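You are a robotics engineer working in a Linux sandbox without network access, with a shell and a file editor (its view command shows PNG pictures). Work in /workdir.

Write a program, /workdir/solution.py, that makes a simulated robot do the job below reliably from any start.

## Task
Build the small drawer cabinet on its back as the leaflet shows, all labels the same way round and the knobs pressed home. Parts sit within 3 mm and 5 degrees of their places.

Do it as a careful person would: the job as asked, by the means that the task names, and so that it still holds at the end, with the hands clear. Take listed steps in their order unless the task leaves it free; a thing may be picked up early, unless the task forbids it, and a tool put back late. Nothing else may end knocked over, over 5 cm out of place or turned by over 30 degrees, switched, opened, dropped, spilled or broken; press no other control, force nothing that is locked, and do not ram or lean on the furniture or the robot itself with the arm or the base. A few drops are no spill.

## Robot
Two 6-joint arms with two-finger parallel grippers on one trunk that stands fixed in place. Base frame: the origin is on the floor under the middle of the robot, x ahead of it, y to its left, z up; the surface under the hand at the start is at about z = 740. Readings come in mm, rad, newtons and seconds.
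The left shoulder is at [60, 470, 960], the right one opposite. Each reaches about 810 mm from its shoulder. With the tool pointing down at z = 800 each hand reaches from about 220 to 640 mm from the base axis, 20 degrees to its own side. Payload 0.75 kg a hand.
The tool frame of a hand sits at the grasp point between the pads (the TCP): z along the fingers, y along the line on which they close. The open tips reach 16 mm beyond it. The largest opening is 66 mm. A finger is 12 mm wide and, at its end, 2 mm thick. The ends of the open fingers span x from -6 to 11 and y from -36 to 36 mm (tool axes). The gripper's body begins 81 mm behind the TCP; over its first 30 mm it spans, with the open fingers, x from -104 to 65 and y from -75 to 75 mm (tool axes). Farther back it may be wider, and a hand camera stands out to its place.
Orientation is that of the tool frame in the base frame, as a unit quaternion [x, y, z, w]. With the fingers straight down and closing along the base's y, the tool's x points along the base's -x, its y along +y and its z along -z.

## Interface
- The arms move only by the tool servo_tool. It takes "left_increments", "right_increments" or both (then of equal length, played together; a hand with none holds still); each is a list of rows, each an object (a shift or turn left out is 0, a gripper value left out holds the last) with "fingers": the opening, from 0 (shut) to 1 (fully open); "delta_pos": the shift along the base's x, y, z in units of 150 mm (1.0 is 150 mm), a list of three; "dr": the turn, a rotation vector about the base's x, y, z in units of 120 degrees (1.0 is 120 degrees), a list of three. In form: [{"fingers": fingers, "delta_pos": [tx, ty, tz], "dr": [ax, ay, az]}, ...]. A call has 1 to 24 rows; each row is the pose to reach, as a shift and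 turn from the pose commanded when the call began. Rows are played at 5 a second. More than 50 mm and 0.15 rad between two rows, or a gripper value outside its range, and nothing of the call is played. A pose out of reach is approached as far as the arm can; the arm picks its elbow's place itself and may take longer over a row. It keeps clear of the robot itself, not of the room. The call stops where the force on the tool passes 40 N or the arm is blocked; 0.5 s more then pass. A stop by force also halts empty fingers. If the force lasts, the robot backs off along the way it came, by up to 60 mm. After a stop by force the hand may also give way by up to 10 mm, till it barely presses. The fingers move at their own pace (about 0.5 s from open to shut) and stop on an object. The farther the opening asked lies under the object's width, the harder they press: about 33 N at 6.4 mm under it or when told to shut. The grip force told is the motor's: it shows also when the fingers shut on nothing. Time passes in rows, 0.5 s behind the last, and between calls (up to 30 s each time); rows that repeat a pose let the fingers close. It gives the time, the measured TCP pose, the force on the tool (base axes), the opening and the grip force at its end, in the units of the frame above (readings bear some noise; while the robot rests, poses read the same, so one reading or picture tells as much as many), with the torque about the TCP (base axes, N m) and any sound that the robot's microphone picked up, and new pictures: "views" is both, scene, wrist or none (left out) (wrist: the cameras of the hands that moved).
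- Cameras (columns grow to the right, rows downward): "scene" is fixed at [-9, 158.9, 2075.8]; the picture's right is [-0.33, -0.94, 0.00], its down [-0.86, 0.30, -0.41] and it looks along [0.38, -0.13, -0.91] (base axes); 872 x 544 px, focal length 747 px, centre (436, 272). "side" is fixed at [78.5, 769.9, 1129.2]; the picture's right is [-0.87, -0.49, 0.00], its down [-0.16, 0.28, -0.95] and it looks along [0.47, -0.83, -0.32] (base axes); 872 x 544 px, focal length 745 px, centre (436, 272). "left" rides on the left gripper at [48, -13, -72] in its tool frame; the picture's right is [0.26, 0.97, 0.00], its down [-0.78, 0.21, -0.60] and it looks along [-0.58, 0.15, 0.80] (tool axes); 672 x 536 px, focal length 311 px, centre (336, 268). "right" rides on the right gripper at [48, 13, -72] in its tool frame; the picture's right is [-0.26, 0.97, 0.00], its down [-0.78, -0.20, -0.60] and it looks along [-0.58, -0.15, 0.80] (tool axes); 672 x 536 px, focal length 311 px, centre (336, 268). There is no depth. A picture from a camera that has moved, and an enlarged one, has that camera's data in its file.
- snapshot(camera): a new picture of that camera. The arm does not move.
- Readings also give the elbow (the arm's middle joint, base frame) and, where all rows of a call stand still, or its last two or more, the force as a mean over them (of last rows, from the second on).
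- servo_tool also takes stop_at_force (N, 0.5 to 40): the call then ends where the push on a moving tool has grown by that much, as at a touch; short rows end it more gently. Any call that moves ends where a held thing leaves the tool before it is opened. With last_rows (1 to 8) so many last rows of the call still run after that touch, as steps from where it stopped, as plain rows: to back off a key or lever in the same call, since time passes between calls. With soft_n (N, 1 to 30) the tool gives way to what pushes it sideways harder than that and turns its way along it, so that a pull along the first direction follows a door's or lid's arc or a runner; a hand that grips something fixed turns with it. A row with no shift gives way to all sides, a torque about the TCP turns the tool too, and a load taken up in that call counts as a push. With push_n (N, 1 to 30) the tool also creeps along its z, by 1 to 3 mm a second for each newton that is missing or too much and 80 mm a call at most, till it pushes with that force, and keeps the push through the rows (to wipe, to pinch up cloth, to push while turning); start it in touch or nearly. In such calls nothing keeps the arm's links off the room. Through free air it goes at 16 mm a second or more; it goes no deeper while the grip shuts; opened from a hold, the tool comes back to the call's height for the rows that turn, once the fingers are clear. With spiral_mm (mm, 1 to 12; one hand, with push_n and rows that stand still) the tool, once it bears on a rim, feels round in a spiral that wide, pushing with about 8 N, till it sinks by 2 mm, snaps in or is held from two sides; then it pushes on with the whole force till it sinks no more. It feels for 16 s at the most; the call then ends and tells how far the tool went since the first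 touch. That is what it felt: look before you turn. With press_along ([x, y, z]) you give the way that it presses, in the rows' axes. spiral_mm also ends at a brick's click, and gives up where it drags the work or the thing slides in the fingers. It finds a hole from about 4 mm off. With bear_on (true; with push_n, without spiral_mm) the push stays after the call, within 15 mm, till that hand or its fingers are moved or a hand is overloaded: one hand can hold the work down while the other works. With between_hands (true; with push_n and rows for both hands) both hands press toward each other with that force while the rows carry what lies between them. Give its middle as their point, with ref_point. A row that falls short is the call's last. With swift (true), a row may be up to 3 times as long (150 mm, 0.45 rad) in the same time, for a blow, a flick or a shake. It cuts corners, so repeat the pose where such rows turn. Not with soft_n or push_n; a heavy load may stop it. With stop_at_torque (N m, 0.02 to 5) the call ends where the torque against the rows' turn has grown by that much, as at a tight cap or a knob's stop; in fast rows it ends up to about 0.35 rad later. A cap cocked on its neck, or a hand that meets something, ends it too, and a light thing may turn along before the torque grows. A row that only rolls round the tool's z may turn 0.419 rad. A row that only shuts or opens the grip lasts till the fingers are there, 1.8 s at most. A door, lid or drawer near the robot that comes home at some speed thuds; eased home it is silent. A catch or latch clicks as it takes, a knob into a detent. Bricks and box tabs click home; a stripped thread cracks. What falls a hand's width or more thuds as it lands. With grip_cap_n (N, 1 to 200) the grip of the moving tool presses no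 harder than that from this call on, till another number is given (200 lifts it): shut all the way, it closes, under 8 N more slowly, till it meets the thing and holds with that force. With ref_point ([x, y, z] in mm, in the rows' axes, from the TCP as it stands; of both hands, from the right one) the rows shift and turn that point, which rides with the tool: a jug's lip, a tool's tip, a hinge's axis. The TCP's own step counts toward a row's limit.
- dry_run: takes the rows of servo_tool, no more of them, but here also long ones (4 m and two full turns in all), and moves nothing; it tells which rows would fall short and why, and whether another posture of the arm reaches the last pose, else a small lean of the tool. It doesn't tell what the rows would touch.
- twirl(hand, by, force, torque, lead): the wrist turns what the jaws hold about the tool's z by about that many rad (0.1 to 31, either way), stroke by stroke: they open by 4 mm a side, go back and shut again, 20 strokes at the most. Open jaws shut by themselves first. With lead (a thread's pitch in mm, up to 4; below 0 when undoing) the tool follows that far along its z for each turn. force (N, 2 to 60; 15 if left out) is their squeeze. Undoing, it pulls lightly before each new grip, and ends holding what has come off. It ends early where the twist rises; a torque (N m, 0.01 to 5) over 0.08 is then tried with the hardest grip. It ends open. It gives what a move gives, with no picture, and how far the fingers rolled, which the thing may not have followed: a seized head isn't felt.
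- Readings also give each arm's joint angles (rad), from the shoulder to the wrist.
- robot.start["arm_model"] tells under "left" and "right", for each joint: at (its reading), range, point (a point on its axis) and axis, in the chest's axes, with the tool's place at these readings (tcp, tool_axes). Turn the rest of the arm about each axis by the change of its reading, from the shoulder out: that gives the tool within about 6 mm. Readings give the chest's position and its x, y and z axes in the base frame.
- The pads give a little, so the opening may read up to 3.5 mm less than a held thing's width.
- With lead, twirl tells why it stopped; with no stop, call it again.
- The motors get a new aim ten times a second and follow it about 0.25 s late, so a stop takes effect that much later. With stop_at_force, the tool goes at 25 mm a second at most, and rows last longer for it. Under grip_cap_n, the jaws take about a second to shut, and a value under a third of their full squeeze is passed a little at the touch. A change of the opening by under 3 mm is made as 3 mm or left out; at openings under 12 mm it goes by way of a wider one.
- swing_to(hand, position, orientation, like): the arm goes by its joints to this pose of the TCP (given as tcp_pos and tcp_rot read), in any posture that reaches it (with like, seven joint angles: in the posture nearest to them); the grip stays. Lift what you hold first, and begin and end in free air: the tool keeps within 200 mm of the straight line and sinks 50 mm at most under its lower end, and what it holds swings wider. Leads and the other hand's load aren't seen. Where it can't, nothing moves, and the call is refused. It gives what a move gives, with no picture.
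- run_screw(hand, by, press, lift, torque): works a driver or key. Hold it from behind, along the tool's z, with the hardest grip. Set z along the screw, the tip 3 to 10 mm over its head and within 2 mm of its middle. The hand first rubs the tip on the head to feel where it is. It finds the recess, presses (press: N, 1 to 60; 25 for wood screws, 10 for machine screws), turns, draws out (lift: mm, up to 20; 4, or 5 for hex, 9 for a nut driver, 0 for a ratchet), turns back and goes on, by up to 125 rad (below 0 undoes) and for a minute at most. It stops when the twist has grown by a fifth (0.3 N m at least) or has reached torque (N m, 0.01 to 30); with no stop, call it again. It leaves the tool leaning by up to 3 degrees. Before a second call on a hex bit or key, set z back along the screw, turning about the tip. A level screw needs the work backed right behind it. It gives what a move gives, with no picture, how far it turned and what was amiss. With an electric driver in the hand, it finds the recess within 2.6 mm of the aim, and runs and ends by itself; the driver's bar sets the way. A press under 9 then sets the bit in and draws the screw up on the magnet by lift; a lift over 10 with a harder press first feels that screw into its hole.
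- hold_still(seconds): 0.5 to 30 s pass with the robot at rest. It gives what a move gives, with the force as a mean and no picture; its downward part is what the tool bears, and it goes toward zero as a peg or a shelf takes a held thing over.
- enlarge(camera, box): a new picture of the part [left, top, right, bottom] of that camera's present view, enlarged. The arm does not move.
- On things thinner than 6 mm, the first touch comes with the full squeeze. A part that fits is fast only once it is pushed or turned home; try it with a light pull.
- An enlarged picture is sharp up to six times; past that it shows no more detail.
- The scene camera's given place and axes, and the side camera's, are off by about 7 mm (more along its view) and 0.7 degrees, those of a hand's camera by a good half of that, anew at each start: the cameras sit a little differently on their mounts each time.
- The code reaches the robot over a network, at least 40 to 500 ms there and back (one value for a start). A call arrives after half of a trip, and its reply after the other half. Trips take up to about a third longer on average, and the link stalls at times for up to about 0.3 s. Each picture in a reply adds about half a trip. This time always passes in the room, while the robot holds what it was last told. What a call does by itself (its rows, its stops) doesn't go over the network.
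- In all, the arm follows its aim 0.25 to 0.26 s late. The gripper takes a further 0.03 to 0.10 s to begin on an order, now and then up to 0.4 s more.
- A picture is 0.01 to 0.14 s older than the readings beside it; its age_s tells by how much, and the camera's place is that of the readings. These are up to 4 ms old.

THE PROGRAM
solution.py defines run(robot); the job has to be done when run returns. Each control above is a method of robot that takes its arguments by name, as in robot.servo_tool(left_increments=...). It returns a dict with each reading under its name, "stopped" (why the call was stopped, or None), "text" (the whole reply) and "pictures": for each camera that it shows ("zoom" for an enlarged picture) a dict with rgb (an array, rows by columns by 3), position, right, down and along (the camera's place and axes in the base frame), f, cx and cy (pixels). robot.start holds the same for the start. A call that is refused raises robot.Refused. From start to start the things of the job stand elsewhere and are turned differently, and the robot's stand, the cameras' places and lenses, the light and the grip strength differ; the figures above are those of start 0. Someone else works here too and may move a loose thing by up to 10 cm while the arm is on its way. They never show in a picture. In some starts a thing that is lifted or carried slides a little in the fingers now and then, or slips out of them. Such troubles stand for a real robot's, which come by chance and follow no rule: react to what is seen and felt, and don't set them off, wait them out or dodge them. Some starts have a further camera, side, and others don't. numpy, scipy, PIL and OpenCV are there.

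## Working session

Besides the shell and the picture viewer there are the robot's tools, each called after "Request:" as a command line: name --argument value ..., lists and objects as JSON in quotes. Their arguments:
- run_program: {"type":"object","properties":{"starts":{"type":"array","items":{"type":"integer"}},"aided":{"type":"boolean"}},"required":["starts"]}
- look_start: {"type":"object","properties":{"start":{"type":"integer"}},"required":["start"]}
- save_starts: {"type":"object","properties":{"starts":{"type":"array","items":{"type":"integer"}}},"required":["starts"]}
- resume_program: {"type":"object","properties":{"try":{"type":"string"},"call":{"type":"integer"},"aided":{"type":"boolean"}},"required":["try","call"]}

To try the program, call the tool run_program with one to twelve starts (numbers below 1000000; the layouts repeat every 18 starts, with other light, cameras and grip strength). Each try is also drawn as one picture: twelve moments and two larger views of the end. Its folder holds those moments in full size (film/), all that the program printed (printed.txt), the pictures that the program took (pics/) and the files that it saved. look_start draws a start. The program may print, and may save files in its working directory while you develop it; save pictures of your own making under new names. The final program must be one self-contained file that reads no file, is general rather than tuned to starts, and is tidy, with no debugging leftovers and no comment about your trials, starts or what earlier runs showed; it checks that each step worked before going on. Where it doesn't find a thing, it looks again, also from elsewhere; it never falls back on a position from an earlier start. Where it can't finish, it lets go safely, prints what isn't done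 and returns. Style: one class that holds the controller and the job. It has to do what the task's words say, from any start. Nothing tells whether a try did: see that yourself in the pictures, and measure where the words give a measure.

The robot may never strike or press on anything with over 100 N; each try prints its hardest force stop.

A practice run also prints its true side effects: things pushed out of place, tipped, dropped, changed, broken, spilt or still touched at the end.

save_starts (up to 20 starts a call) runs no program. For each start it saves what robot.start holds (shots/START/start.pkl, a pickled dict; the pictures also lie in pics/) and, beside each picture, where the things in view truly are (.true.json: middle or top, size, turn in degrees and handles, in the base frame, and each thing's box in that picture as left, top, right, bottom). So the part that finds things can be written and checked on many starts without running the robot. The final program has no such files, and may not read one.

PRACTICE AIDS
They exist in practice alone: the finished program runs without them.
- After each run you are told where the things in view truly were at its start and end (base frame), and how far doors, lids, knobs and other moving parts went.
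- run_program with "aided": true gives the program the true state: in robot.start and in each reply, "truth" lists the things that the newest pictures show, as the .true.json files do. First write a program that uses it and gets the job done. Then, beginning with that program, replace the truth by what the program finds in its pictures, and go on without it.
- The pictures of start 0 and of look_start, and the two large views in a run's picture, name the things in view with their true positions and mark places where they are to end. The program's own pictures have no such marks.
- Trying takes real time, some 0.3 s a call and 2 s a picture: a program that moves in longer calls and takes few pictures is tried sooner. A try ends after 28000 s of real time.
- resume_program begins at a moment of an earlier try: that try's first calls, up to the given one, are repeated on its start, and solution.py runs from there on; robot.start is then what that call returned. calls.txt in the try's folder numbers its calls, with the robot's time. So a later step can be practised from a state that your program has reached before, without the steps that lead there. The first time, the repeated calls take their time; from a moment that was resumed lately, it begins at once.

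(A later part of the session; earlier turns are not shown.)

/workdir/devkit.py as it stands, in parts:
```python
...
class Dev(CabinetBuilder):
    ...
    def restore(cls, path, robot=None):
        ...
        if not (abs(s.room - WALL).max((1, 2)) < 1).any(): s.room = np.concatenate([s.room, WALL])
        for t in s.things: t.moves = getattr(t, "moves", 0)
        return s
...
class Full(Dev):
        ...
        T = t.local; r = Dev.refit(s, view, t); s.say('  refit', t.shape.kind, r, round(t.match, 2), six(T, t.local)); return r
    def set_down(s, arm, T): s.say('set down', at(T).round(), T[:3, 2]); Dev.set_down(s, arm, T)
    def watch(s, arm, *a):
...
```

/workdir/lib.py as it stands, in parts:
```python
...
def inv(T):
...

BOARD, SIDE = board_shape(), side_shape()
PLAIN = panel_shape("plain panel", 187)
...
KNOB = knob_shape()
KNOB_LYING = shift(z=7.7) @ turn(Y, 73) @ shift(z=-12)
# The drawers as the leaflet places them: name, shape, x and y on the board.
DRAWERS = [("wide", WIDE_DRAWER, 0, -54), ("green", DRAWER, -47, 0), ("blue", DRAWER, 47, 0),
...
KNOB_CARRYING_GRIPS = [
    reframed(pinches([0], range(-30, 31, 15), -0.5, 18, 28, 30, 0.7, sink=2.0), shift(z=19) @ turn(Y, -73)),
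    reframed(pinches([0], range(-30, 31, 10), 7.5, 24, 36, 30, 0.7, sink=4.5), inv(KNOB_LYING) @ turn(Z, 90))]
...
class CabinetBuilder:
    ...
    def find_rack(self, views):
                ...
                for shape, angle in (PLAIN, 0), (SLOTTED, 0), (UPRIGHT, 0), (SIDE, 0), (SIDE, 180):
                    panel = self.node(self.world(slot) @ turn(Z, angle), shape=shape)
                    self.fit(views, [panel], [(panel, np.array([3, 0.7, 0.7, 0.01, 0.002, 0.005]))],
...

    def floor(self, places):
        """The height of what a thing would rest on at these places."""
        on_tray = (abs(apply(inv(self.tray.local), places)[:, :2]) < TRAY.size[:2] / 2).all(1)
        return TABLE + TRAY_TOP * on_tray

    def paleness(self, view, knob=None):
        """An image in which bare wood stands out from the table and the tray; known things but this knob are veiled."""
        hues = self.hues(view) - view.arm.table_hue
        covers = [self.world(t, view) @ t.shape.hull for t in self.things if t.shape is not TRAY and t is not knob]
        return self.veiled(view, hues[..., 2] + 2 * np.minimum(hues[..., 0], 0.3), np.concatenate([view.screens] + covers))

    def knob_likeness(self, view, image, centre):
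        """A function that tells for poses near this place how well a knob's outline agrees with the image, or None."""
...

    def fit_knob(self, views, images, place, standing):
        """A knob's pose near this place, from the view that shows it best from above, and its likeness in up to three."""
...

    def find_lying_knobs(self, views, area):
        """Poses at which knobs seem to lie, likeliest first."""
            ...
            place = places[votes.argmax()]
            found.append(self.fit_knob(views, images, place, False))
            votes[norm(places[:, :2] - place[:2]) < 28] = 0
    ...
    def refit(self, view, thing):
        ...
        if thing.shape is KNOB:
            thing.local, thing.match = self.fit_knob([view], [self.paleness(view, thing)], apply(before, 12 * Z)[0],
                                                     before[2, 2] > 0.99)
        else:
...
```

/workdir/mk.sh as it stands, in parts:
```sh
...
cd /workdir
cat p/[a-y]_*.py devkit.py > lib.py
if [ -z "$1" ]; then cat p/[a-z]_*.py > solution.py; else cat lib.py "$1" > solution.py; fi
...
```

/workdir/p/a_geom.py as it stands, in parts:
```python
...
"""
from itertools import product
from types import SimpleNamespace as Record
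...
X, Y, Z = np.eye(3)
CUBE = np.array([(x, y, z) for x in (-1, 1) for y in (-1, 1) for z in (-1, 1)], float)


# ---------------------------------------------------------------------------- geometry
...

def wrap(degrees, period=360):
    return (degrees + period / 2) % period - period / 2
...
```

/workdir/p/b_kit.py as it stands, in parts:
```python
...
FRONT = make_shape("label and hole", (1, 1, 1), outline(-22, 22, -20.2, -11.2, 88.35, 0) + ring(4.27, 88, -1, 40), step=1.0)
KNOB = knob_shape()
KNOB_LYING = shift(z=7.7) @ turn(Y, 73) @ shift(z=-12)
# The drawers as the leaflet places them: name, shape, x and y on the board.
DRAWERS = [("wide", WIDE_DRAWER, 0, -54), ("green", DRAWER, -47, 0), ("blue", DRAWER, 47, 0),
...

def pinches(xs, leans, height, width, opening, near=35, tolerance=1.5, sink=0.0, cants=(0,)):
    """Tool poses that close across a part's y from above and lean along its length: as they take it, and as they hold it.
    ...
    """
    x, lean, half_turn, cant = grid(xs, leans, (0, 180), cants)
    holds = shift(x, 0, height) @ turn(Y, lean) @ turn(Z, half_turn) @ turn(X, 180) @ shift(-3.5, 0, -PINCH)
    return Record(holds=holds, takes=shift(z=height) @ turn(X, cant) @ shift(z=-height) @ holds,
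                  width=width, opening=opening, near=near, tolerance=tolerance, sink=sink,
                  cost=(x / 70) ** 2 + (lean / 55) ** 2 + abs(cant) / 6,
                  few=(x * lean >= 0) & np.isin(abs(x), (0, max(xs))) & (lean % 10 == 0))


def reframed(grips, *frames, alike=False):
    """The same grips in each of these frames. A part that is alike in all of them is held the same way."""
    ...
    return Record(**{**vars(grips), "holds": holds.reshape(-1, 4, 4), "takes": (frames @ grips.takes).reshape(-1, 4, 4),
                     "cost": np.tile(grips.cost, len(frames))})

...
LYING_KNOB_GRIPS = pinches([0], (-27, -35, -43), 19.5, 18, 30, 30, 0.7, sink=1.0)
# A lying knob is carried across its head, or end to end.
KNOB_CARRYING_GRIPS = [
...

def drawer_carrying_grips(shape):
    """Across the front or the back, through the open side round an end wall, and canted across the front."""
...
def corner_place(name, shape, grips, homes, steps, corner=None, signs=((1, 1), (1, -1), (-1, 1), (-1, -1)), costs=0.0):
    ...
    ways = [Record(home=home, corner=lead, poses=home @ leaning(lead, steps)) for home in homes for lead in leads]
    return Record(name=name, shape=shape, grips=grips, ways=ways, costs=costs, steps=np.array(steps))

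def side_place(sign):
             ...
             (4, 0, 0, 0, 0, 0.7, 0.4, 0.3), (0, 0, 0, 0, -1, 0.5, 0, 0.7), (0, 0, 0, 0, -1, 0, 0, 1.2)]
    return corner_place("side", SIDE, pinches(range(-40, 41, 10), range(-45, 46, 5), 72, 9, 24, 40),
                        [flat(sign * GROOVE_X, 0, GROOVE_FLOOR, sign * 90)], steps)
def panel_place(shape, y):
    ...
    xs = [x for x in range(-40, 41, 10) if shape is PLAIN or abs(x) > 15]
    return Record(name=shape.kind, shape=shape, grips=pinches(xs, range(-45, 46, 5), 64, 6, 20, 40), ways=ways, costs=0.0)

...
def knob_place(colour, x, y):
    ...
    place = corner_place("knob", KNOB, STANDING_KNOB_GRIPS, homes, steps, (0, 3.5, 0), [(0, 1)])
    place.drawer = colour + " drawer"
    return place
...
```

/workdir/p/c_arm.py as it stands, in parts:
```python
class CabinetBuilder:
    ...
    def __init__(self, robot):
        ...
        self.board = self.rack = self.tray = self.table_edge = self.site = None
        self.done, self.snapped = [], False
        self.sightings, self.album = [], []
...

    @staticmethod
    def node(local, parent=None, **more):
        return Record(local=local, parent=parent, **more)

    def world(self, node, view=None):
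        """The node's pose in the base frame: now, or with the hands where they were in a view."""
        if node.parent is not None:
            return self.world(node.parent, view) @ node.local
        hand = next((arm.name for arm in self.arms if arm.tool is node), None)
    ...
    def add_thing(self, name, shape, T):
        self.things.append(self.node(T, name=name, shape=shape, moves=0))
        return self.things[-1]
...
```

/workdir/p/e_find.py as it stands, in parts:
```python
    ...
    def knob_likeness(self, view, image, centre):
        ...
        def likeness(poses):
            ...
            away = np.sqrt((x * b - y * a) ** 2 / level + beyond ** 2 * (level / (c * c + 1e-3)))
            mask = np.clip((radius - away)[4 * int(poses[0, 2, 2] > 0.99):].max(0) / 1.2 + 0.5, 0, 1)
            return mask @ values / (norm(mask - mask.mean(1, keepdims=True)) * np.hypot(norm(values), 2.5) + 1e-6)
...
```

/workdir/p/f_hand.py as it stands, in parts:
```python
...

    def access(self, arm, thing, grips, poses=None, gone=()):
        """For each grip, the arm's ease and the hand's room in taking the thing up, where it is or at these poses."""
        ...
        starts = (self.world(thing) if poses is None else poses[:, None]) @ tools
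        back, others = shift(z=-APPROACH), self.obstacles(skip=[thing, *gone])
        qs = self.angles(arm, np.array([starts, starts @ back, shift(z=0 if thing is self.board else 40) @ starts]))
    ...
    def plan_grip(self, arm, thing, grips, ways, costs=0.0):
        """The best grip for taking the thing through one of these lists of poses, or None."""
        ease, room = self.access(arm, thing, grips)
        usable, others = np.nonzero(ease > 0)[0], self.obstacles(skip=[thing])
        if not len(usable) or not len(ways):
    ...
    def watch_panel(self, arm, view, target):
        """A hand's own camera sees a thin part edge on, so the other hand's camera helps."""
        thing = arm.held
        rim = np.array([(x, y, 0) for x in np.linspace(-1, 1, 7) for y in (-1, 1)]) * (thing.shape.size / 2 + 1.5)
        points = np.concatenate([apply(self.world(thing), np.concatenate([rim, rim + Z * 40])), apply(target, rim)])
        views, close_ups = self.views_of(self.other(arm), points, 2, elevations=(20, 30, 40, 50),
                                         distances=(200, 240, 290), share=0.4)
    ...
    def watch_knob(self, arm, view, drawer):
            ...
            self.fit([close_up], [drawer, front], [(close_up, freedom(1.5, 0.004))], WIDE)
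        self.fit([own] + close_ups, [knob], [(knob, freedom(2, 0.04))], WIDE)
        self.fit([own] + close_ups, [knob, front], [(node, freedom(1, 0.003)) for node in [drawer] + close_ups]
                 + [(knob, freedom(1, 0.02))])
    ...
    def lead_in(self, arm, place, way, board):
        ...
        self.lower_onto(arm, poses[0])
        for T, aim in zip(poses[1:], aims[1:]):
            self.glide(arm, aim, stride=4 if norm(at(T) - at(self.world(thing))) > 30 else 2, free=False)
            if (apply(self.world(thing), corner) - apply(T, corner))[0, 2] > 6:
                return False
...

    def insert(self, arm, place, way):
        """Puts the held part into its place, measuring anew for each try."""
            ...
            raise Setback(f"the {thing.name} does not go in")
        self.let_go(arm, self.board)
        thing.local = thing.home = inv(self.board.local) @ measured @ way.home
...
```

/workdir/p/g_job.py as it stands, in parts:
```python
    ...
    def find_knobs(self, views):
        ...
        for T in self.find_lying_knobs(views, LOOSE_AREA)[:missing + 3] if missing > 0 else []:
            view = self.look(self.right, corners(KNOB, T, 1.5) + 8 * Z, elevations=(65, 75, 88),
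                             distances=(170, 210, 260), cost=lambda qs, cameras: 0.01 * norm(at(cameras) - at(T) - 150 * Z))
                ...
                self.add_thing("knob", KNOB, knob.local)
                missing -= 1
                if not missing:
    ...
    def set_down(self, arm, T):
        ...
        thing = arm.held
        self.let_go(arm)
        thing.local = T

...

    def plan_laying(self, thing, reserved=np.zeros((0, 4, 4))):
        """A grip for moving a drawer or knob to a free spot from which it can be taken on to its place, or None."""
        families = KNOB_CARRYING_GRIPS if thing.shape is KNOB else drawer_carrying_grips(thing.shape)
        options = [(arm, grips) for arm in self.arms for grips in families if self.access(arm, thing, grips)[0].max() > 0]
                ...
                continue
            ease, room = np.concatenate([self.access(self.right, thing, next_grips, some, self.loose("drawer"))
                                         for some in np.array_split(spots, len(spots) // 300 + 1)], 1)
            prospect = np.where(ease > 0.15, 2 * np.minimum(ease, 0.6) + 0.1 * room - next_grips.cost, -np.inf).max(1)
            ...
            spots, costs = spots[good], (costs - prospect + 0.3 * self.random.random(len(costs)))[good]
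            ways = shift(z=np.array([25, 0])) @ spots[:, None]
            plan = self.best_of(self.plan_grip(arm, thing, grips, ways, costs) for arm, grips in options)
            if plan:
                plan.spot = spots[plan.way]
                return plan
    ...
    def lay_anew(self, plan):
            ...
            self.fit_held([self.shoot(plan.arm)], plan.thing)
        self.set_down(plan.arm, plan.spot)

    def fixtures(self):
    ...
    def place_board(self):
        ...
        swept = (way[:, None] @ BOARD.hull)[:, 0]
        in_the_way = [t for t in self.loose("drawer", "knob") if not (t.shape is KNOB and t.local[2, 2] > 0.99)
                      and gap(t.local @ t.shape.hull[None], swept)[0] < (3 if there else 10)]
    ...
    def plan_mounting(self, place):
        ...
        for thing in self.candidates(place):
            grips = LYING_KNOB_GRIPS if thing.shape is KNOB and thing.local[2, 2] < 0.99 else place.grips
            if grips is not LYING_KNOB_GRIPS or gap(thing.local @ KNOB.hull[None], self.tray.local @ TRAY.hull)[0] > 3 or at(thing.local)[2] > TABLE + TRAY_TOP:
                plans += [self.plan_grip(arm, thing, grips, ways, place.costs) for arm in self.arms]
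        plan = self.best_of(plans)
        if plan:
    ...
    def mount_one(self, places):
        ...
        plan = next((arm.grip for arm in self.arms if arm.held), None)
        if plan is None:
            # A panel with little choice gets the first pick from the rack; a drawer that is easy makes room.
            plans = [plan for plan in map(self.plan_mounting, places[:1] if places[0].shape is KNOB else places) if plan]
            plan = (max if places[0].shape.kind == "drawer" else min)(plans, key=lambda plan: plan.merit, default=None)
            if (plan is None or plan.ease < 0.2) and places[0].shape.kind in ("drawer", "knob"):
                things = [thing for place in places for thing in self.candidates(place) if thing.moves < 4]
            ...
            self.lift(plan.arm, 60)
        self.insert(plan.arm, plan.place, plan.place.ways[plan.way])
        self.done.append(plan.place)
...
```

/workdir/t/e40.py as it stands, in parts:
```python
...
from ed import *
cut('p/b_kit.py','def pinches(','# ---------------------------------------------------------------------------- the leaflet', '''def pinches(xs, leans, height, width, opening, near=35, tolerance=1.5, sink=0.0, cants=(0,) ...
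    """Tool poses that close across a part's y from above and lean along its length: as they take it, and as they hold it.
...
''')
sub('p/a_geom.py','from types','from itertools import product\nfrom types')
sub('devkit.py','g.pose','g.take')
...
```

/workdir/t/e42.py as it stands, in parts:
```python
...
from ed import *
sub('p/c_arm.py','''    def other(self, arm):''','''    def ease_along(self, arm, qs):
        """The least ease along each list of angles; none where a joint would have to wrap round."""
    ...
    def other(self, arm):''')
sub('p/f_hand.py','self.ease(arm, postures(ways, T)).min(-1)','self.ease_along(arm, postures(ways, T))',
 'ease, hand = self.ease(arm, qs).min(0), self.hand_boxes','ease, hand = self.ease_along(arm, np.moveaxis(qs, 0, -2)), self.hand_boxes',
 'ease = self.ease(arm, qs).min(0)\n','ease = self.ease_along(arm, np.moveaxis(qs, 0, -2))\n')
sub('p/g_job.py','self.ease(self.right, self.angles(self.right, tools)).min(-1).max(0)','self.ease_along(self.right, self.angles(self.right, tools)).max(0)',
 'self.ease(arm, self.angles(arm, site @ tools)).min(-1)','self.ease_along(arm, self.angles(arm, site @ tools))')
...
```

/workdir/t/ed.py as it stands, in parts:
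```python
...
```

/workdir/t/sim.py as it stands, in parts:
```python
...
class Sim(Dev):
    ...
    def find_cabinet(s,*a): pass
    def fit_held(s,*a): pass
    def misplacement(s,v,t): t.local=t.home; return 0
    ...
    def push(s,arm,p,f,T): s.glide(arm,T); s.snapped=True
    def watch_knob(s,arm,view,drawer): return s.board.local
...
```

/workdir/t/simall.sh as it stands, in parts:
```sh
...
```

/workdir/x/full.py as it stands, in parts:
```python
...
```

```bash
cd /workdir && cat > t/e43.py <<'EOF'
import sys; sys.path.insert(0,'/workdir/t')
from ed import *
sub('p/b_kit.py','''KNOB_LYING = shift(z=7.7) @ turn(Y, 73) @ shift(z=-12)
''','''KNOB_LYING = knob_resting(73)
''','''BOARD, SIDE = board_shape()''','''def knob_resting(tilt):
    """The pose of a knob whose head rests over the origin, its axis so many degrees from upright."""
    T = turn(Y, tilt) @ shift(z=-18)
    return shift(z=-apply(T, KNOB_PROFILE @ (Z, X))[..., 2].min(-1)) @ T


def upright(thing):
    return thing.local[2, 2] > 0.99


BOARD, SIDE = board_shape()''')
cut('p/e_find.py','    def floor(self','    def knob_likeness','''    def floor(self, places):
        """The height of what a thing would rest on at these places."""
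        tray, board = ((abs(apply(inv(t.local), places)[:, :2]) < t.shape.size[:2] / 2).all(1) for t in (self.tray, self.board))
        return TABLE + TRAY_TOP * tray + board * (CARCASS_TOP if self.done else BOARD_TOP)

    def paleness(self, view, knob=None):
        """An image in which bare wood stands out from the table and the tray; known things but this knob are veiled."""
        hues = self.hues(view) - view.arm.table_hue
        covers = [self.world(t, view) @ t.shape.hull for t in self.things if t.shape is not TRAY and t is not knob]
        return self.veiled(view, hues[..., 2] + 2 * np.minimum(hues[..., 0], 0.3), np.concatenate([view.screens] + covers))

''')
cut('p/e_find.py','    def fit_knob','    def find_lying_knobs','''    def fit_knob(self, views, images, T):
        """Slides and swivels a knob to fit the view that shows it best. Tells its pose, and its likeness in up to three."""
        standing, centre = T[2, 2] > 0.99, apply(T, 16 * Z)[0]
        rest, ways, fits = shift(*-centre) @ T, np.array([at(view.local) - centre for view in views]), []
        x, y, angle = grid(range(-6, 7, 3), range(-6, 7, 3), [0] if standing else range(0, 360, 30))
        for k in np.argsort(norm(ways) ** 4 / ways[:, 2] ** 3):
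            likeness = len(fits) < 3 and self.knob_likeness(views[k], images[k], centre)
            if likeness:
                guesses = fits[0][0] @ shift(x, y)[angle == 0] if fits else shift(*centre) @ flat(x, y, 0, angle)
                fits.append(self.peaks(lambda poses: likeness(poses @ rest), guesses,
                                       freedom(2, 0 if standing else 0.2, 0, 0), 1 if standing or fits else 2, count=40)[0])
        if not fits:
            return T, 0.0
        return fits[0][0] @ rest, sum(score for _, score in fits) / (len(fits) + 0.1 * (len(views) > len(fits) == 1))

    def fit_knob_tilt(self, views, T):
        """A lying knob may be propped on an edge: tells the pose that fits all these views best, and its likeness."""
        centre = apply(T, 18 * Z)[0]
        tests = [test for test in (self.knob_likeness(view, self.paleness(view), centre) for view in views) if test]
        x, y, angle = grid(range(-6, 7, 3), range(-6, 7, 3), range(0, 360, 30))
        best = T, 0.0
        for floor in np.unique(self.floor(centre + CUBE * 6)) if tests else []:
            for rest in knob_resting(np.array([73, 90, 105, 120, 135, 180])):
                found, likeness = self.peaks(lambda poses: np.mean([test(poses @ rest) for test in tests], 0),
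                                             flat(centre[0] + x, centre[1] + y, floor, angle), freedom(2, 0.2, 0, 0), 1, count=40)[0]
                print(floor, rest[2,2].round(2), round(likeness,3), apply(found@rest,12*Z).round(1), heading(found[:3,0]).round(), len(tests))
                best = max(best, (found @ rest, likeness), key=lambda fit: fit[1])
        return best

    def find_standing_knobs(self, views):
        images = [self.paleness(view) for view in views]
        found = [self.fit_knob(views, images, shift(*hole - 6 * Z)) for hole in apply(self.tray.local, TRAY_HOLES)]
        return [T for T, likeness in found if likeness > 0.5]

''')
sub('p/e_find.py','found.append(self.fit_knob(views, images, place, False))','found.append(self.fit_knob(views, images, shift(*place[:2], self.floor(place[None])[0]) @ KNOB_LYING))')
sub('p/f_hand.py','''self.fit_knob([view], [self.paleness(view, thing)], apply(before, 12 * Z)[0],
                                                     before[2, 2] > 0.99)''','self.fit_knob([view], [self.paleness(view, thing)], before)')
EOF
python t/e43.py; ./mk.sh x/full.py; cat > t/g6.py <<'EOF'
import sys; sys.path.insert(0,'/workdir')
from lib import *
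for run,ck,c in (('046_start5','t/site5.pkl',(370,-161,753)),('046_start5','t/site5.pkl',(291,-123,748)),('039_start2','t/site2.pkl',(302,-236,752)),('039_start15','t/site15.pkl',(301,-303,753))):
    d=Dev.restore(ck); d.forget([k for k in d.loose('knob') if not upright(k)])
    if '039' in run:
        e=Dev.restore(glob.glob(f'runs/{run}/ck_00*.pkl')[0]); e.things=d.things; e.tray=d.tray; d=e
    V=views_from('runs/'+run,d,28,79); c=np.array(c,float)
    V=[v for v in sorted(V,key=lambda v:norm(at(v.local)-c)) if d.knob_likeness(v,d.paleness(v),c)][:3]
    print(run,c,[(v.n,(at(v.local)-c).round()) for v in V])
    t0=time.time(); T,l=d.fit_knob_tilt(V,shift(c[0],c[1],TABLE)@KNOB_LYING); print(time.time()-t0)
EOF
python t/g6.py
```

```text
046_start5 [ 370. -161.  753.] [(78, array([  9.,  -7., 262.])), (75, array([-69.,  47., 263.])), (46, array([ 13.,  75., 320.]))]
740.0 0.29 0.827 [[ 374.5 -161.2  747.9]] 119.0 3
740.0 0.0 0.845 [[ 374.3 -160.8  749. ]] 120.0 3
740.0 -0.26 0.862 [[ 374.1 -160.4  751.1]] 119.0 3
740.0 -0.5 0.865 [[ 374.3 -160.6  752.5]] 119.0 3
740.0 -0.71 0.852 [[ 374.1 -160.2  753.5]] 119.0 3
740.0 -1.0 0.727 [[ 372.1 -157.   752. ]] 4.0 3
0.5926811695098877
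046_start5 [ 291. -123.  748.] [(75, array([ 10.,   9., 268.])), (78, array([ 88., -45., 267.])), (28, array([ -8.,  24., 292.]))]
740.0 0.29 0.877 [[ 294.7 -122.3  747.9]] -114.0 3
740.0 0.0 0.865 [[ 294.9 -122.3  749. ]] -116.0 3
740.0 -0.26 0.86 [[ 295.  -122.   751.1]] -117.0 3
740.0 -0.5 0.837 [[ 295.  -122.   752.5]] -116.0 3
740.0 -0.71 0.808 [[ 294.8 -122.   753.5]] -117.0 3
740.0 -1.0 0.714 [[ 292.2 -126.3  752. ]] 67.0 3
0.6222293376922607
039_start2 [ 302. -236.  752.] [(62, array([-34., -10., 311.])), (64, array([  49., -145.,  339.])), (68, array([159.,  19., 338.]))]
740.0 0.29 0.614 [[ 299.  -236.3  747.9]] -163.0 3
740.0 0.0 0.531 [[ 291.9 -240.6  749. ]] 53.0 3
740.0 -0.26 0.667 [[ 299.6 -236.7  751.1]] -169.0 3
740.0 -0.5 0.671 [[ 299.4 -237.   752.5]] -172.0 3
740.0 -0.71 0.659 [[ 298.9 -237.3  753.5]] -175.0 3
740.0 -1.0 0.563 [[ 294.1 -237.2  752. ]] -13.0 3
0.5066583156585693
039_start15 [ 301. -303.  753.] [(60, array([-34.,  58., 311.])), (62, array([ 49., -78., 335.])), (64, array([ 179., -107.,  348.]))]
740.0 0.29 0.641 [[ 298.3 -302.7  747.9]] -172.0 3
740.0 0.0 0.673 [[ 298.2 -302.8  749. ]] -173.0 3
740.0 -0.26 0.701 [[ 299.1 -303.4  751.1]] -177.0 3
740.0 -0.5 0.727 [[ 298.6 -303.6  752.5]] -178.0 3
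740.0 -0.71 0.716 [[ 298.4 -303.4  753.5]] 178.0 3
740.0 -1.0 0.59 [[ 293.1 -303.   752. ]] 35.0 3
0.5813641548156738
```

```bash
cd /workdir && cat > t/e44.py <<'EOF'
import sys; sys.path.insert(0,'/workdir/t')
from ed import *
sub('p/e_find.py','''                print(floor, rest[2,2].round(2), round(likeness,3), apply(found@rest,12*Z).round(1), heading(found[:3,0]).round(), len(tests))
''','','freedom(2, 0.2, 0, 0), 1, count=40)[0]\n                best','freedom(2, 0.2, 0, 0), 2, count=40)[0]\n                best')
sub('p/b_kit.py','pinches([0], range(-30, 31, 15), -0.5, 18, 28, 30, 0.7, sink=2.0)','pinches([0], range(-60, 46, 15), -0.5, 18, 27, 30, 0.7, sink=2.0)')
EOF
python t/e44.py; ./mk.sh x/full.py; cat > t/g7.py <<'EOF'
import sys; sys.path.insert(0,'/workdir')
from lib import *
for n,site,c,az in (5,(322,26,-100),(374.3,-160.6),119),(2,(334,-22,-110),(299.4,-237),-172),(15,(346,14,-100),(298.6,-303.6),-178),(4,(346,26,-90),None,0),(8,(358,26,-100),None,0):
  for late in 0,1:
    d=Dev.restore(f't/site{n}.pkl'); k=[k for k in d.loose('knob') if not upright(k)]; k=min(k,key=lambda k:gap(k.local@KNOB.hull[None],d.tray.local@TRAY.hull)[0])
    if c: T=flat(0,0,TABLE,az)@knob_resting(120); k.local=shift(*(c-apply(T,12*Z)[0,:2]))@T
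    if late:
        d.board.local=flat(*site[:2],TABLE,site[2]); d.forget(d.loose('drawer','side','plain panel','slotted panel','upright'))
        for p in CARCASS+CELLS: t=d.add_thing(p.name,p.shape,p.ways[0].home); t.parent=d.board
    arm=d.right; print(n,late,'head in tray frame',apply(inv(d.tray.local)@k.local,18*Z).round(1))
    for G in KNOB_CARRYING_GRIPS:
        qs=d.angles(arm,k.local@G.takes); print('   ',d.access(arm,k,G)[0].round(1),'tray',gap(d.arm_boxes(arm,qs,G.opening),d.tray.local@TRAY.hull).round())
EOF
python t/g7.py
```

```text
5 0 head in tray frame [[-42.6 138.3   9.6]]
    [-1. -1. -1. -1. -1. -1. -1. -1. -1. -1. -1. -1. -1. -1. -1. -1.] tray [-4. -3. -1. -1. -2. -1. -2. -1. -2. -1. -0. -0.  1.  1.  1.  1.]
    [-1. -1. -1. -1. -1. -1. -1. -1. -1. -1. -1. -1. -1. -1.] tray [4. 5. 5. 5. 6. 6. 6. 6. 6. 6. 5. 5. 5. 4.]
5 1 head in tray frame [[-42.6 138.3   9.6]]
    [-1. -1. -1. -1. -1. -1. -1. -1. -1. -1. -1. -1. -1. -1. -1. -1.] tray [-4. -3. -1. -1. -2. -1. -2. -1. -2. -1. -0. -0.  1.  1.  1.  1.]
    [-1. -1. -1. -1. -1. -1. -1. -1. -1. -1. -1. -1. -1. -1.] tray [4. 5. 5. 5. 6. 6. 6. 6. 6. 6. 5. 5. 5. 4.]
2 0 head in tray frame [[-165.7  108.1    9.5]]
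    [-1.  -1.   0.8  0.8  0.4 -1.  -1.  -1.  -1.  -1.  -1.  -1.  -1.  -1.  -1.  -1. ] tray [ 1.  2.  3.  5.  4.  6.  6.  7.  6.  7.  7.  7.  9.  9. 10. 10.]
    [-1. -1. -1. -1. -1. -1. -1. -1. -1. -1. -1. -1. -1. -1.] tray [4. 5. 5. 5. 6. 6. 6. 6. 6. 6. 5. 5. 5. 4.]
2 1 head in tray frame [[-165.7  108.1    9.5]]
    [-1.   1.   0.8  0.8  0.4 -1.  -1.  -1.  -1.  -1.  -1.  -1.  -1.  -1.  -1.  -1. ] tray [ 1.  2.  3.  5.  4.  6.  6.  7.  6.  7.  7.  7.  9.  9. 10. 10.]
    [-1. -1. -1. -1. -1. -1. -1. -1. -1. -1. -1. -1. -1. -1.] tray [4. 5. 5. 5. 6. 6. 6. 6. 6. 6. 5. 5. 5. 4.]
15 0 head in tray frame [[-165.6   -8.5    9.5]]
    [-1.  -1.   0.5  0.4  0.1 -1.  -1.  -1.  -1.  -1.  -1.  -1.  -1.  -1.  -1.  -1. ] tray [ 1.  4.  5.  5.  6.  8.  8.  8.  8.  9.  9.  9. 10. 10. 11. 11.]
    [-1. -1. -1. -1. -1. -1. -1. -1. -1. -1. -1. -1. -1. -1.] tray [4. 5. 5. 5. 6. 6. 6. 6. 6. 6. 5. 5. 5. 4.]
15 1 head in tray frame [[-165.6   -8.5    9.5]]
    [-1.  -1.   0.5  0.4  0.1 -1.  -1.  -1.  -1.  -1.  -1.  -1.  -1.  -1.  -1.  -1. ] tray [ 1.  4.  5.  5.  6.  8.  8.  8.  8.  9.  9.  9. 10. 10. 11. 11.]
    [-1. -1. -1. -1. -1. -1. -1. -1. -1. -1. -1. -1. -1. -1.] tray [4. 5. 5. 5. 6. 6. 6. 6. 6. 6. 5. 5. 5. 4.]
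4 0 head in tray frame [[-165.3  107.4    9.5]]
    [-1. -1. -1. -1. -1. -1. -1. -1. -1. -1. -1. -1. -1. -1. -1. -1.] tray [-9. -8. -7. -6. -6. -5. -4. -4. -4. -4. -4. -4. -5. -6. -7. -7.]
    [-1. -1. -1. -1. -1. -1. -1. -1. -1. -1. -1. -1. -1. -1.] tray [-1. -1. -1. -0.  1.  1.  2.  3.  3.  5.  4.  5.  5.  6.]
4 1 head in tray frame [[-165.3  107.4    9.5]]
    [-1. -1. -1. -1. -1. -1. -1. -1. -1. -1. -1. -1. -1. -1. -1. -1.] tray [-9. -8. -7. -6. -6. -5. -4. -4. -4. -4. -4. -4. -5. -6. -7. -7.]
    [-1. -1. -1. -1. -1. -1. -1. -1. -1. -1. -1. -1. -1. -1.] tray [-1. -1. -1. -0.  1.  1.  2.  3.  3.  5.  4.  5.  5.  6.]
8 0 head in tray frame [[-166.7  117.     9.7]]
    [-1. -1. -1. -1. -1. -1. -1. -1. -1. -1. -1. -1. -1. -1. -1. -1.] tray [-8. -8. -7. -7. -6. -5. -3. -3. -2. -2. -2. -2. -3. -3. -4. -4.]
    [-1. -1. -1. -1. -1. -1. -1. -1. -1. -1. -1. -1. -1. -1.] tray [7. 7. 7. 7. 7. 7. 7. 6. 7. 6. 6. 5. 4. 2.]
8 1 head in tray frame [[-166.7  117.     9.7]]
    [-1. -1. -1. -1. -1. -1. -1. -1. -1. -1. -1. -1. -1. -1. -1. -1.] tray [-8. -8. -7. -7. -6. -5. -3. -3. -2. -2. -2. -2. -3. -3. -4. -4.]
    [-1. -1. -1. -1. -1. -1. -1. -1. -1. -1. -1. -1. -1. -1.] tray [7. 7. 7. 7. 7. 7. 7. 6. 7. 6. 6. 5. 4. 2.]
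```

```bash
cd /workdir && cat > t/e45.py <<'EOF'
import sys; sys.path.insert(0,'/workdir/t')
from ed import *
cut('p/b_kit.py','# A lying knob is carried across','def drawer_carrying','''

def knob_carrying_grips(T):
    """For a knob that lies so: across its head, squarely or askew, and if it lies flat also end to end."""
    level = inv(knob_resting(np.degrees(np.arccos(np.clip(T[2, 2], -1, 1)))))
    head = pinches((0, 2), range(-60, 46, 15), 9, 18, 27, 30, 0.7, sink=2.0)
    ends = pinches([0], range(-30, 31, 10), 7.5, 24, 36, 30, 0.7, sink=4.5)
    return [reframed(head, level @ turn(Z, np.array([-25, 0, 25])), costs=(1, 0, 1)),
            reframed(ends, level @ flat(-5.7, 0, 0, 90), costs=0.5)][:1 + int(T[2, 2] > -0.1)]


''')
sub('p/b_kit.py','def reframed(grips, *frames, alike=False):','def reframed(grips, *frames, costs=0, alike=False):',
 '"cost": np.tile(grips.cost, len(frames))','"cost": (np.broadcast_to(costs, len(frames))[:, None] + grips.cost).ravel()')
sub('p/g_job.py','KNOB_CARRYING_GRIPS if','knob_carrying_grips(thing.local) if')
EOF
python t/e45.py; ./mk.sh x/full.py; python - <<'EOF'
s=open('/workdir/t/g7.py').read()
s=s[:s.index('    for G in KNOB')]+'''    for G in knob_carrying_grips(k.local):
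        e,r=d.access(arm,k,G); print('   ',(e>0).sum(),r.max().round(1),np.nonzero(e>0)[0][:20])
    d.site=flat(*site[:2],TABLE,site[2]); p=d.plan_laying(k); print('    plan',p and (p.merit,at(p.spot).round(),(k.local@p.take)[:3,2]))
'''
open('/workdir/t/g7.py','w').write(s)
EOF
python t/g7.py
```

```text
5 0 head in tray frame [[-42.6 138.3   9.6]]
    8 3.6 [10 12 13 14 26 28 29 30]
    plan None
5 1 head in tray frame [[-42.6 138.3   9.6]]
    4 4.2 [ 7  9 23 25]
    plan None
2 0 head in tray frame [[-165.7  108.1    9.5]]
    9 5.0 [10 25 26 40 41 42 56 57 58]
    plan (np.float64(2.770027455653625), array([ 304., -150.,  744.]), array([ 0., -0., -1.]))
2 1 head in tray frame [[-165.7  108.1    9.5]]
    12 5.0 [10 23 25 26 39 40 41 42 55 56 57 58]
    plan (np.float64(3.381632607151368), array([ 424., -285.,  756.]), array([ 0., -0., -1.]))
15 0 head in tray frame [[-165.6   -8.5    9.5]]
    7 5.0 [26 40 41 42 56 57 58]
    plan (np.float64(2.165533095081317), array([ 318., -111.,  744.]), array([ 0., -0., -1.]))
15 1 head in tray frame [[-165.6   -8.5    9.5]]
    8 5.0 [26 40 41 42 55 56 57 58]
    plan (np.float64(2.9735014785863965), array([ 453., -298.,  756.]), array([ 0.,  0., -1.]))
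4 0 head in tray frame [[-165.3  107.4    9.5]]
    0 0.0 []
    1 2.3 [8]
    plan (np.float64(2.26948729186119), array([ 428., -390.,  756.]), array([ 0.17, -0.03, -0.98]))
4 1 head in tray frame [[-165.3  107.4    9.5]]
    0 0.0 []
    3 3.3 [6 7 8]
    plan (np.float64(2.7664631844074714), array([ 428., -300.,  756.]), array([ 0.,  0., -1.]))
8 0 head in tray frame [[-166.7  117.     9.7]]
    0 0.0 []
    3 3.3 [5 6 7]
    plan (np.float64(2.441454959177788), array([ 337., -242.,  756.]), array([-0., -0., -1.]))
8 1 head in tray frame [[-166.7  117.     9.7]]
    0 0.0 []
    5 3.3 [5 6 7 8 9]
    plan (np.float64(2.8266734119468735), array([ 446., -315.,  756.]), array([-0., -0., -1.]))
```

```bash
cd /workdir && cat > t/e46.py <<'EOF'
import sys; sys.path.insert(0,'/workdir/t')
from ed import *
sub('p/b_kit.py','''def upright(thing):
    return thing.local[2, 2] > 0.99


''','',
'level = inv(knob_resting(np.degrees(np.arccos(np.clip(T[2, 2], -1, 1)))))','level = inv(knob_resting(tilt(T)))',
'[:1 + int(T[2, 2] > -0.1)]','[:1 + int(tilt(T) < 95)]',
'def knob_resting(tilt):','def knob_resting(degrees):','T = turn(Y, tilt) @ shift(z=-18)','T = turn(Y, degrees) @ shift(z=-18)')
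sub('p/a_geom.py','def wrap(','''def tilt(T):
    return np.degrees(np.arccos(np.clip(T[..., 2, 2], -1, 1)))


def wrap(''')
sub('p/e_find.py','standing, centre = T[2, 2] > 0.99,','standing, centre = tilt(T) < 8,','int(poses[0, 2, 2] > 0.99)','int(tilt(poses[0]) < 8)')
sub('p/f_hand.py','def access(self, arm, thing, grips, poses=None, gone=()):','def access(self, arm, thing, grips, poses=None, gone=(), more=NO_BOXES):',
 'self.obstacles(skip=[thing, *gone])','np.concatenate([self.obstacles(skip=[thing, *gone]), more])')
sub('p/a_geom.py','''for z in (-1, 1)], float)
''','''for z in (-1, 1)], float)
NO_BOXES = np.zeros((0, 4, 4))
''')
sub('p/e_find.py','np.zeros((0, 4, 4))','NO_BOXES')
sub('p/b_kit.py','KNOB = knob_shape()\n','KNOB = knob_shape()\nCABINET = boxes((-111, 111, -99, 99, 0, CARCASS_TOP + 18))\n')
sub('p/g_job.py','np.zeros((0, 4, 4))','NO_BOXES','some, self.loose("drawer"))\n','some, self.loose("drawer"), self.site @ CABINET)\n',
'''            ways = shift(z=np.array([25, 0])) @ spots[:, None]
''','''            # A knob that was propped up is let go as it was, and drops flat.
            propped = inv(KNOB_LYING) @ knob_resting(min(tilt(thing.local), 120)) if thing.shape is KNOB else np.eye(4)
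            ways = shift(z=np.array([25, 0])) @ spots[:, None] @ propped
''','plan.spot = spots[plan.way]','plan.spot, plan.release = spots[plan.way], ways[plan.way, 1]',
'''        self.set_down(plan.arm, plan.spot)
''','''        self.set_down(plan.arm, plan.release)
        plan.thing.local = plan.spot
''','''        thing = arm.held
        self.let_go(arm)
        thing.local = T
''','''        self.let_go(arm)
''','t.local[2, 2] > 0.99','tilt(t.local) < 8',
'''            grips = LYING_KNOB_GRIPS if thing.shape is KNOB and thing.local[2, 2] < 0.99 else place.grips
            if grips is not LYING_KNOB_GRIPS or gap(thing.local @ KNOB.hull[None], self.tray.local @ TRAY.hull)[0] > 3 or at(thing.local)[2] > TABLE + TRAY_TOP:
                plans += [self.plan_grip(arm, thing, grips, ways, place.costs) for arm in self.arms]
''','''            grips = LYING_KNOB_GRIPS if thing.shape is KNOB and tilt(thing.local) > 8 else place.grips
            plans += [self.plan_grip(arm, thing, grips, ways, place.costs) for arm in self.arms]
''')
cut('p/g_job.py','            view = self.look(self.right, corners(KNOB','                missing -= 1','''            around = apply(T, 18 * Z) + (CUBE + Z) * (16, 16, 3)
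            views, _ = self.views_of(self.right, around, 3, elevations=(50, 65, 80), distances=(170, 210, 260))
            T, likeness = self.fit_knob_tilt(views, T)
            if likeness > 0.66:
                self.add_thing("knob", KNOB, T)
''')
sub('p/g_job.py','''            views, _ = self.views_of(self.right, around''','''            near, _ = self.views_of(self.right, around''','self.fit_knob_tilt(views, T)','self.fit_knob_tilt(near, T)')
sub('devkit.py','    def set_down(s, arm, T): s.say','''    def fit_knob_tilt(s, views, T):
        r = Dev.fit_knob_tilt(s, views, T); s.say('  knob?', at(T).round(), len(views), 'views', at(r[0]).round(), 'tilt', tilt(r[0]).round(), round(r[1], 2)); return r
    def set_down(s, arm, T): s.say''')
EOF
python t/e46.py; ./mk.sh x/full.py; sed -i 's/not upright(k)/tilt(k.local)>8/' t/g7.py t/g6.py; python t/g7.py | grep plan
```

```text
    plan (np.float64(1.695470634518633), array([ 420., -525.,  744.]), array([ 0.02, -0.26, -0.97]))
    plan (np.float64(2.5090218016670653), array([ 438., -285.,  756.]), array([-0., -0., -1.]))
    plan (np.float64(3.027315837680884), array([ 304., -150.,  744.]), array([ 0., -0., -1.]))
    plan (np.float64(3.5129275199202525), array([ 424., -285.,  756.]), array([ 0., -0., -1.]))
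    plan (np.float64(2.666894234685326), array([ 364., -480.,  744.]), array([ 0.,  0., -1.]))
    plan (np.float64(3.1927044184532156), array([ 448., -309.,  756.]), array([ 0.,  0., -1.]))
    plan (np.float64(2.269487291861236), array([ 428., -390.,  756.]), array([ 0.17, -0.03, -0.98]))
    plan (np.float64(2.7664631844074936), array([ 428., -300.,  756.]), array([ 0.,  0., -1.]))
    plan (np.float64(2.361581753222289), array([ 328., -195.,  756.]), array([-0., -0., -1.]))
    plan (np.float64(2.826673411946896), array([ 446., -315.,  756.]), array([-0., -0., -1.]))
```

```bash
cd /workdir && cat > t/e47.py <<'EOF'
import sys; sys.path.insert(0,'/workdir/t')
from ed import *
sub('p/b_kit.py','def pinches(xs, leans, height, width','def pinches(xs, leans, heights, width',
'''    x, lean, half_turn, cant = grid(xs, leans, (0, 180), cants)
''','''    x, lean, half_turn, height, cant = grid(xs, leans, (0, 180), heights, cants)
''','cost=(x / 70) ** 2 + (lean / 55) ** 2 + abs(cant) / 6,','cost=(x / 70) ** 2 + (lean / 55) ** 2 + abs(cant) / 6 + (height - height[0]) / 12,',
'& (lean % 10 == 0))','& (lean % 10 == 0) & (height == height[0]))',
'range(-45, 46, 5), 72, 9','range(-45, 46, 5), (72, 82), 9','range(-45, 46, 5), 64, 6','range(-45, 46, 5), (64, 74), 6',
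'costs=costs, steps=np.array(steps))','costs=costs, steps=np.array(steps),\n                  leeway=np.full(len(steps), 6.0))',
'    place.drawer = colour + " drawer"','    place.drawer, place.leeway[5] = colour + " drawer", 2.3')
sub('p/f_hand.py','''        ease, room = self.access(arm, thing, grips)
        usable''','''        ease, room = np.ones((2, 1)) if thing is arm.held else self.access(arm, thing, grips)
        usable''','''    @staticmethod
    def best_of''','''    @staticmethod
    def as_held(arm):
        """The one grip that the hand has on its load."""
        T = inv(arm.held.local)[None]
        return Record(holds=T, takes=T, cost=np.zeros(1), width=arm.grip.width, opening=arm.grip.opening)

    @staticmethod
    def best_of''',
'''        self.fit([own] + close_ups, [knob], [(knob, freedom(2, 0.04))], WIDE)
''','''        before, trials = knob.local, []
        for roll in 0, 15, -15, 30, -30, 45, -45:
            knob.local = before @ shift(z=19) @ turn(Y, roll) @ shift(z=-19)
            self.fit([own] + close_ups, [knob], [(knob, freedom(2.5, 0.05))], WIDE)
            trials.append((knob.match * knob.shown, knob.local))
            if knob.match > 0.75:
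                break
        knob.local = max(trials, key=lambda trial: trial[0])[1]
''',
'''        for T, aim in zip(poses[1:], aims[1:]):''','''        for T, aim, leeway in zip(poses[1:], aims[1:], place.leeway[1:]):''','[0, 2] > 6:','[0, 2] > leeway:')
cut('p/f_hand.py','    def insert(self','        self.let_go(arm, self.board)','''    def insert(self, arm, place, chosen_way):
        """Puts the held part into its place. Each try is measured anew, and takes a way that suits the grip as it is."""
        thing, self.snapped = arm.held, False
        costs = place.costs + 0.7 * (np.arange(len(place.ways)) != chosen_way)
        for attempt in range(6):
            ways = self.board.local @ np.array([way.poses for way in place.ways])
            plan = self.plan_grip(arm, thing, self.as_held(arm), ways, costs)
            chosen_way = plan.way if plan else chosen_way
            way, costs[chosen_way] = place.ways[chosen_way], costs[chosen_way] + 0.3
            self.bring(arm, ways[chosen_way, 0])
            measured = self.watch(arm, place, way)
            if thing.match < 0.5 or self.ease_along(arm, self.angles(arm, measured @ way.poses @ inv(thing.local))) < -0.12:
                continue
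            board = measured @ shift(*self.random.normal(size=2) * 0.4 * max(attempt - 1, 0))
            self.lift(arm, 8, stride=3)
            if self.latch_in(arm, way, board) if "panel" in thing.name else self.lead_in(arm, place, way, board):
                break
            self.lift(arm, (at(board @ way.poses[0]) - at(self.world(thing)))[2], stride=4, free=False)
        else:
            raise Setback(f"the {thing.name} does not go in")
''')
sub('p/g_job.py','plan.place.ways[plan.way])','plan.way)')
cut('p/g_job.py','            if (plan is None or plan.ease < 0.2)','            if plan is None:\n                raise','''            if places[0].shape.kind in ("drawer", "knob") and (plan is None or plan.ease < 0.2 and not self.moves[plan.thing.name]):
                things = [t for place in places for t in self.candidates(place) if t.shape is not KNOB or tilt(t.local) > 8]
                detour = next(filter(None, map(self.plan_laying, sorted(things, key=lambda t: self.moves[t.name]))), None)
                if detour and self.moves[detour.thing.name] < 8:
                    self.moves[detour.thing.name] += 1
                    self.lay_anew(detour)
                    return False
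''')
sub('p/c_arm.py',', shape=shape, moves=0)',', shape=shape)','self.done, self.snapped = [], False','self.done, self.moves, self.snapped = [], Counter(), False')
sub('p/a_geom.py','from itertools','from collections import Counter\nfrom itertools')
sub('devkit.py','''        for t in s.things: t.moves = getattr(t, "moves", 0)''','''        s.moves = getattr(s, "moves", Counter())''')
sub('t/sim.py','d.moves={}','d.moves=Counter()','def fit_held(s,*a): pass','def fit_held(s,v,t): t.match=1','def watch_knob(s,arm,view,drawer): return','def watch_knob(s,arm,view,drawer): arm.held.match=1; return',
"    for t in d.things: t.moves=0\n","""    for k in d.loose('knob'):
        for c,az in ((374.3,-160.6),119),((299.4,-237),-172),((298.6,-303.6),-178):
            if tilt(k.local)>8 and norm(at(k.local)[:2]-c)<16 and n in (2,5,15): T=flat(0,0,TABLE,az)@knob_resting(120); k.local=shift(*(c-apply(T,12*Z)[0,:2]))@T
""")
EOF
python t/e47.py; timeout 570 bash t/simall.sh | sed 's/ drawer//g'
```

```text
0 [358.  14.] -100 10s knob*:r3.1/0 ->(397,-392) board*:r1.2/15 side:l1.6/15 side:l2.0/0 plain:l2.0/20 plain:l2.2/1 plain:l1.7/5 slotte:l2.1/5 uprigh:l1.7/10 blue d:r1.9/0 wide d:r1.8/5 yellow:r1.8/5 green:r1.5/15 red dr*:r4.8/0 ->(437,-300) red dr:r1.4/20 knob:r2.1/0 knob:r1.8/15 knob:r2.1/0 knob:r1.4/30 knob:r1.2/46 28s
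1 [322. -58.] -10 10s board*:r1.6/15 side:l1.0/20 side:l1.9/5 plain:r-0.5/40 plain:l2.2/5 plain:l1.2/20 slotte:l2.1/10 uprigh:l1.7/10 wide d:r1.9/1 blue d:r1.9/1 red dr:r1.9/0 green:r1.9/1 yellow:r1.8/0 knob:r1.9/0 knob:r1.8/15 knob:r1.6/15 knob:r1.3/30 knob:r1.3/30 21s
2 [334. -22.] -110 11s board*:r1.7/8 side:l1.4/15 side:l2.0/0 plain:l1.7/35 plain:l2.2/0 plain:l1.7/5 slotte:l2.0/15 uprigh:l1.7/10 yellow:r1.9/0 blue d:r1.9/0 green:r1.6/1 red dr:r1.5/10 wide d*:r4.9/1 ->(433,-315) wide d:r1.9/0 knob:r2.1/0 knob:r1.8/15 knob:r1.8/15 knob:r1.8/15 knob*:r3.5/0 ->(420,-322) knob:r1.1/46 30s
4 [346.  26.] -90 9s board*:l1.1/15 side:l1.5/15 side:l1.9/2 plain:l2.2/10 plain:l2.2/0 plain:l1.7/0 slotte:l2.1/0 uprigh:l1.7/10 wide d:r1.9/0 blue d:r1.9/0 yellow:r1.7/5 green:r1.6/15 red dr*:r4.4/23 ->(437,-300) red dr:r1.4/20 knob:r2.1/0 knob:r1.8/15 knob:r2.0/0 knob:r1.4/30 knob*:r2.7/0 ->(422,-291) knob:r1.1/46 27s
5 [322.  26.] -100 9s knob*:r3.1/0 ->(460,-495) board*:r1.4/8 side:l1.9/10 side:l2.0/0 plain:l2.1/10 plain:l2.2/1 plain:l1.7/0 slotte:l2.1/0 uprigh:l1.7/10 blue d:r1.9/0 yellow:r1.7/10 green:r1.6/15 wide d:r1.5/5 red dr:r1.5/15 knob:r1.8/0 knob:r1.8/15 knob:r1.6/15 knob:r1.1/46 knob*:r2.5/0 ->(429,-301) knob:r1.2/46 26s
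6 [358.  14.] -100 10s board*:r2.1/0 side:l1.6/15 side:l1.9/0 plain:l2.0/20 plain:l2.2/0 plain:l1.7/5 slotte:l2.1/5 uprigh:l1.7/10 blue d:r1.9/0 wide d:r1.8/5 yellow:r1.8/0 green:r1.6/15 red dr*:r3.1/30 ->(433,-300) red dr:r1.5/20 knob:r2.1/0 knob:r1.8/15 knob:r2.1/0 knob:r1.4/30 knob:r1.8/15 25s
7 [370.  26.] -100 11s knob*:r3.2/0 ->(477,-302) board*:r0.8/15 side:l1.6/15 side:l2.0/0 plain:l2.0/20 plain:l2.2/0 plain:l1.7/0 slotte:l2.1/5 uprigh:l1.7/10 blue d:r1.8/0 yellow:r1.8/5 wide d:r1.7/1 green:r1.5/20 red dr*:r4.5/10 ->(417,-240) red dr:r1.3/25 knob:r1.9/15 knob:r1.5/30 knob:r2.1/0 knob:r1.4/30 knob:r1.0/38 23s
8 [358.  26.] -100 9s yellow*:r4.2/19 ->(377,-210) board*:r1.4/0 side:l1.8/10 side:l2.0/0 plain:l2.0/20 plain:l2.2/0 plain:l1.7/0 slotte:l2.1/5 uprigh:l1.7/10 wide d:r1.8/5 blue d:r1.8/0 yellow:r1.8/5 green:r1.5/15 red dr*:r4.8/0 ->(437,-315) red dr:r1.4/20 knob:r2.0/0 knob:r1.7/15 knob:r2.0/0 knob*:r2.9/0 ->(422,-306) knob:r1.1/46 Setback: no knob can be taken up.
Setback: no knob can be taken up.
Stopped: no knob can be taken up.
29s
MB 196
9 [358.  14.] -100 10s board*:l0.9/8 side:l1.5/15 side:l2.0/0 plain:l2.0/20 plain:l2.2/0 plain:l1.7/5 slotte:l2.1/5 uprigh:l1.7/10 blue d:r1.9/0 yellow:r1.8/5 wide d:r1.7/0 green:r0.8/30 red dr*:r4.4/20 ->(437,-300) red dr:r1.4/20 knob:r2.1/0 knob:r1.8/15 knob:r2.1/0 knob:r1.5/30 knob:r1.8/15 27s
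10 [406. -34.] -90 8s yellow*:r1.6/13 ->(513,-285) board*:r2.1/0 side:l2.0/2 Setback: no side can be taken up.
Setback: no side can be taken up.
Stopped: no side can be taken up.
11s
11 [370.  26.] -100 7s board*:r1.9/0 side:l1.7/10 side:l2.0/0 plain:l2.0/20 plain:l2.2/0 plain:l1.7/0 slotte:l2.1/5 uprigh:l1.7/10 yellow:r1.8/5 green:r1.5/15 blue d:r1.1/5 wide d:r0.9/0 red dr*:r4.7/10 ->(457,-315) red dr:r1.3/25 knob:r1.9/15 knob:r1.5/30 knob:r2.1/0 knob:r1.5/30 knob:r1.9/15 20s
12 [370. -22.] -100 8s yellow*:r4.1/13 ->(597,-345) board*:r2.1/0 side:l0.1/25 side:l1.9/5 plain:l1.7/30 plain:l2.2/5 plain:l1.6/10 slotte:l2.0/20 uprigh:l1.6/15 blue d:r1.7/0 yellow:r1.8/0 green:r1.7/9 wide d*:r4.8/1 ->(457,-330) wide d:r1.9/0 red dr*:r2.0/19 ->(457,-300) red dr:r1.6/15 knob:r2.1/0 knob:r1.9/15 knob:r2.1/0 knob:r1.8/15 knob:r2.1/0 29s
13 [370.  26.] -100 11s yellow*:r3.4/1 ->(477,-539) board*:r1.7/15 side:l1.6/15 side:l2.0/0 plain:l2.0/20 plain:l2.2/0 plain:l1.7/5 slotte:l2.1/5 uprigh:l1.7/10 green:r1.5/20 wide d:r1.1/0 blue d*:r4.9/0 ->(437,-300) blue d:r1.8/5 yellow*:r4.6/20 ->(437,-285) yellow:r1.7/10 Setback: no red can be taken up.
Setback: no red can be taken up.
Stopped: no red can be taken up.
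52s
14 [334. -10.] -110 12s board*:r1.6/0 side:l1.7/15 side:l2.0/0 plain:l1.8/25 plain:l2.2/0 plain:l1.7/5 slotte:l2.1/10 uprigh:l1.7/10 yellow:r1.9/0 blue d:r1.9/1 green:r1.2/1 wide d*:r4.9/1 ->(429,-300) wide d:r1.9/0 red dr*:r3.7/20 ->(427,-307) red dr*:r4.6/20 ->(449,-285) red dr:r1.7/15 knob:r2.1/0 knob:r1.9/15 knob:r2.0/0 knob:r1.8/15 knob:r1.8/15 38s
15 [346.  14.] -100 9s yellow*:r4.4/0 ->(433,-495) board*:r1.9/0 side:l1.6/15 side:l2.0/0 plain:l2.0/20 plain:l2.2/0 plain:l1.7/0 slotte:l2.1/5 uprigh:l1.7/10 blue d:r1.9/0 wide d:r1.9/0 yellow:r1.8/5 green:r1.6/10 red dr:r0.7/10 knob:r2.1/0 knob:r1.8/15 knob:r2.0/0 knob:r1.4/15 knob*:r3.2/0 ->(445,-302) knob:r1.2/46 28s
16 [334.  14.] -100 8s board*:l0.4/15 side:l1.7/10 side:l2.0/0 plain:l2.1/15 plain:l2.2/0 plain:l1.7/0 slotte:l2.1/5 uprigh:l1.7/10 blue d:r1.9/0 yellow:r1.9/0 green:r1.5/20 wide d:r1.8/1 red dr:r1.5/7 knob:r2.1/0 knob:r1.8/15 knob:r1.8/15 knob:r1.7/15 knob:r1.5/15 18s
17 [346.  14.] -100 8s board*:l1.2/25 side:l1.6/15 side:l2.0/0 plain:l2.0/20 plain:l2.2/0 plain:l1.7/0 slotte:l2.1/5 uprigh:l1.7/10 blue d:r1.9/0 yellow:r1.8/5 wide d:r1.8/0 green:r1.6/15 red dr:r1.4/16 knob:r2.1/0 knob:r1.9/15 knob:r2.1/0 knob:r1.5/30 knob:r1.8/15 17s
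MB 229
```

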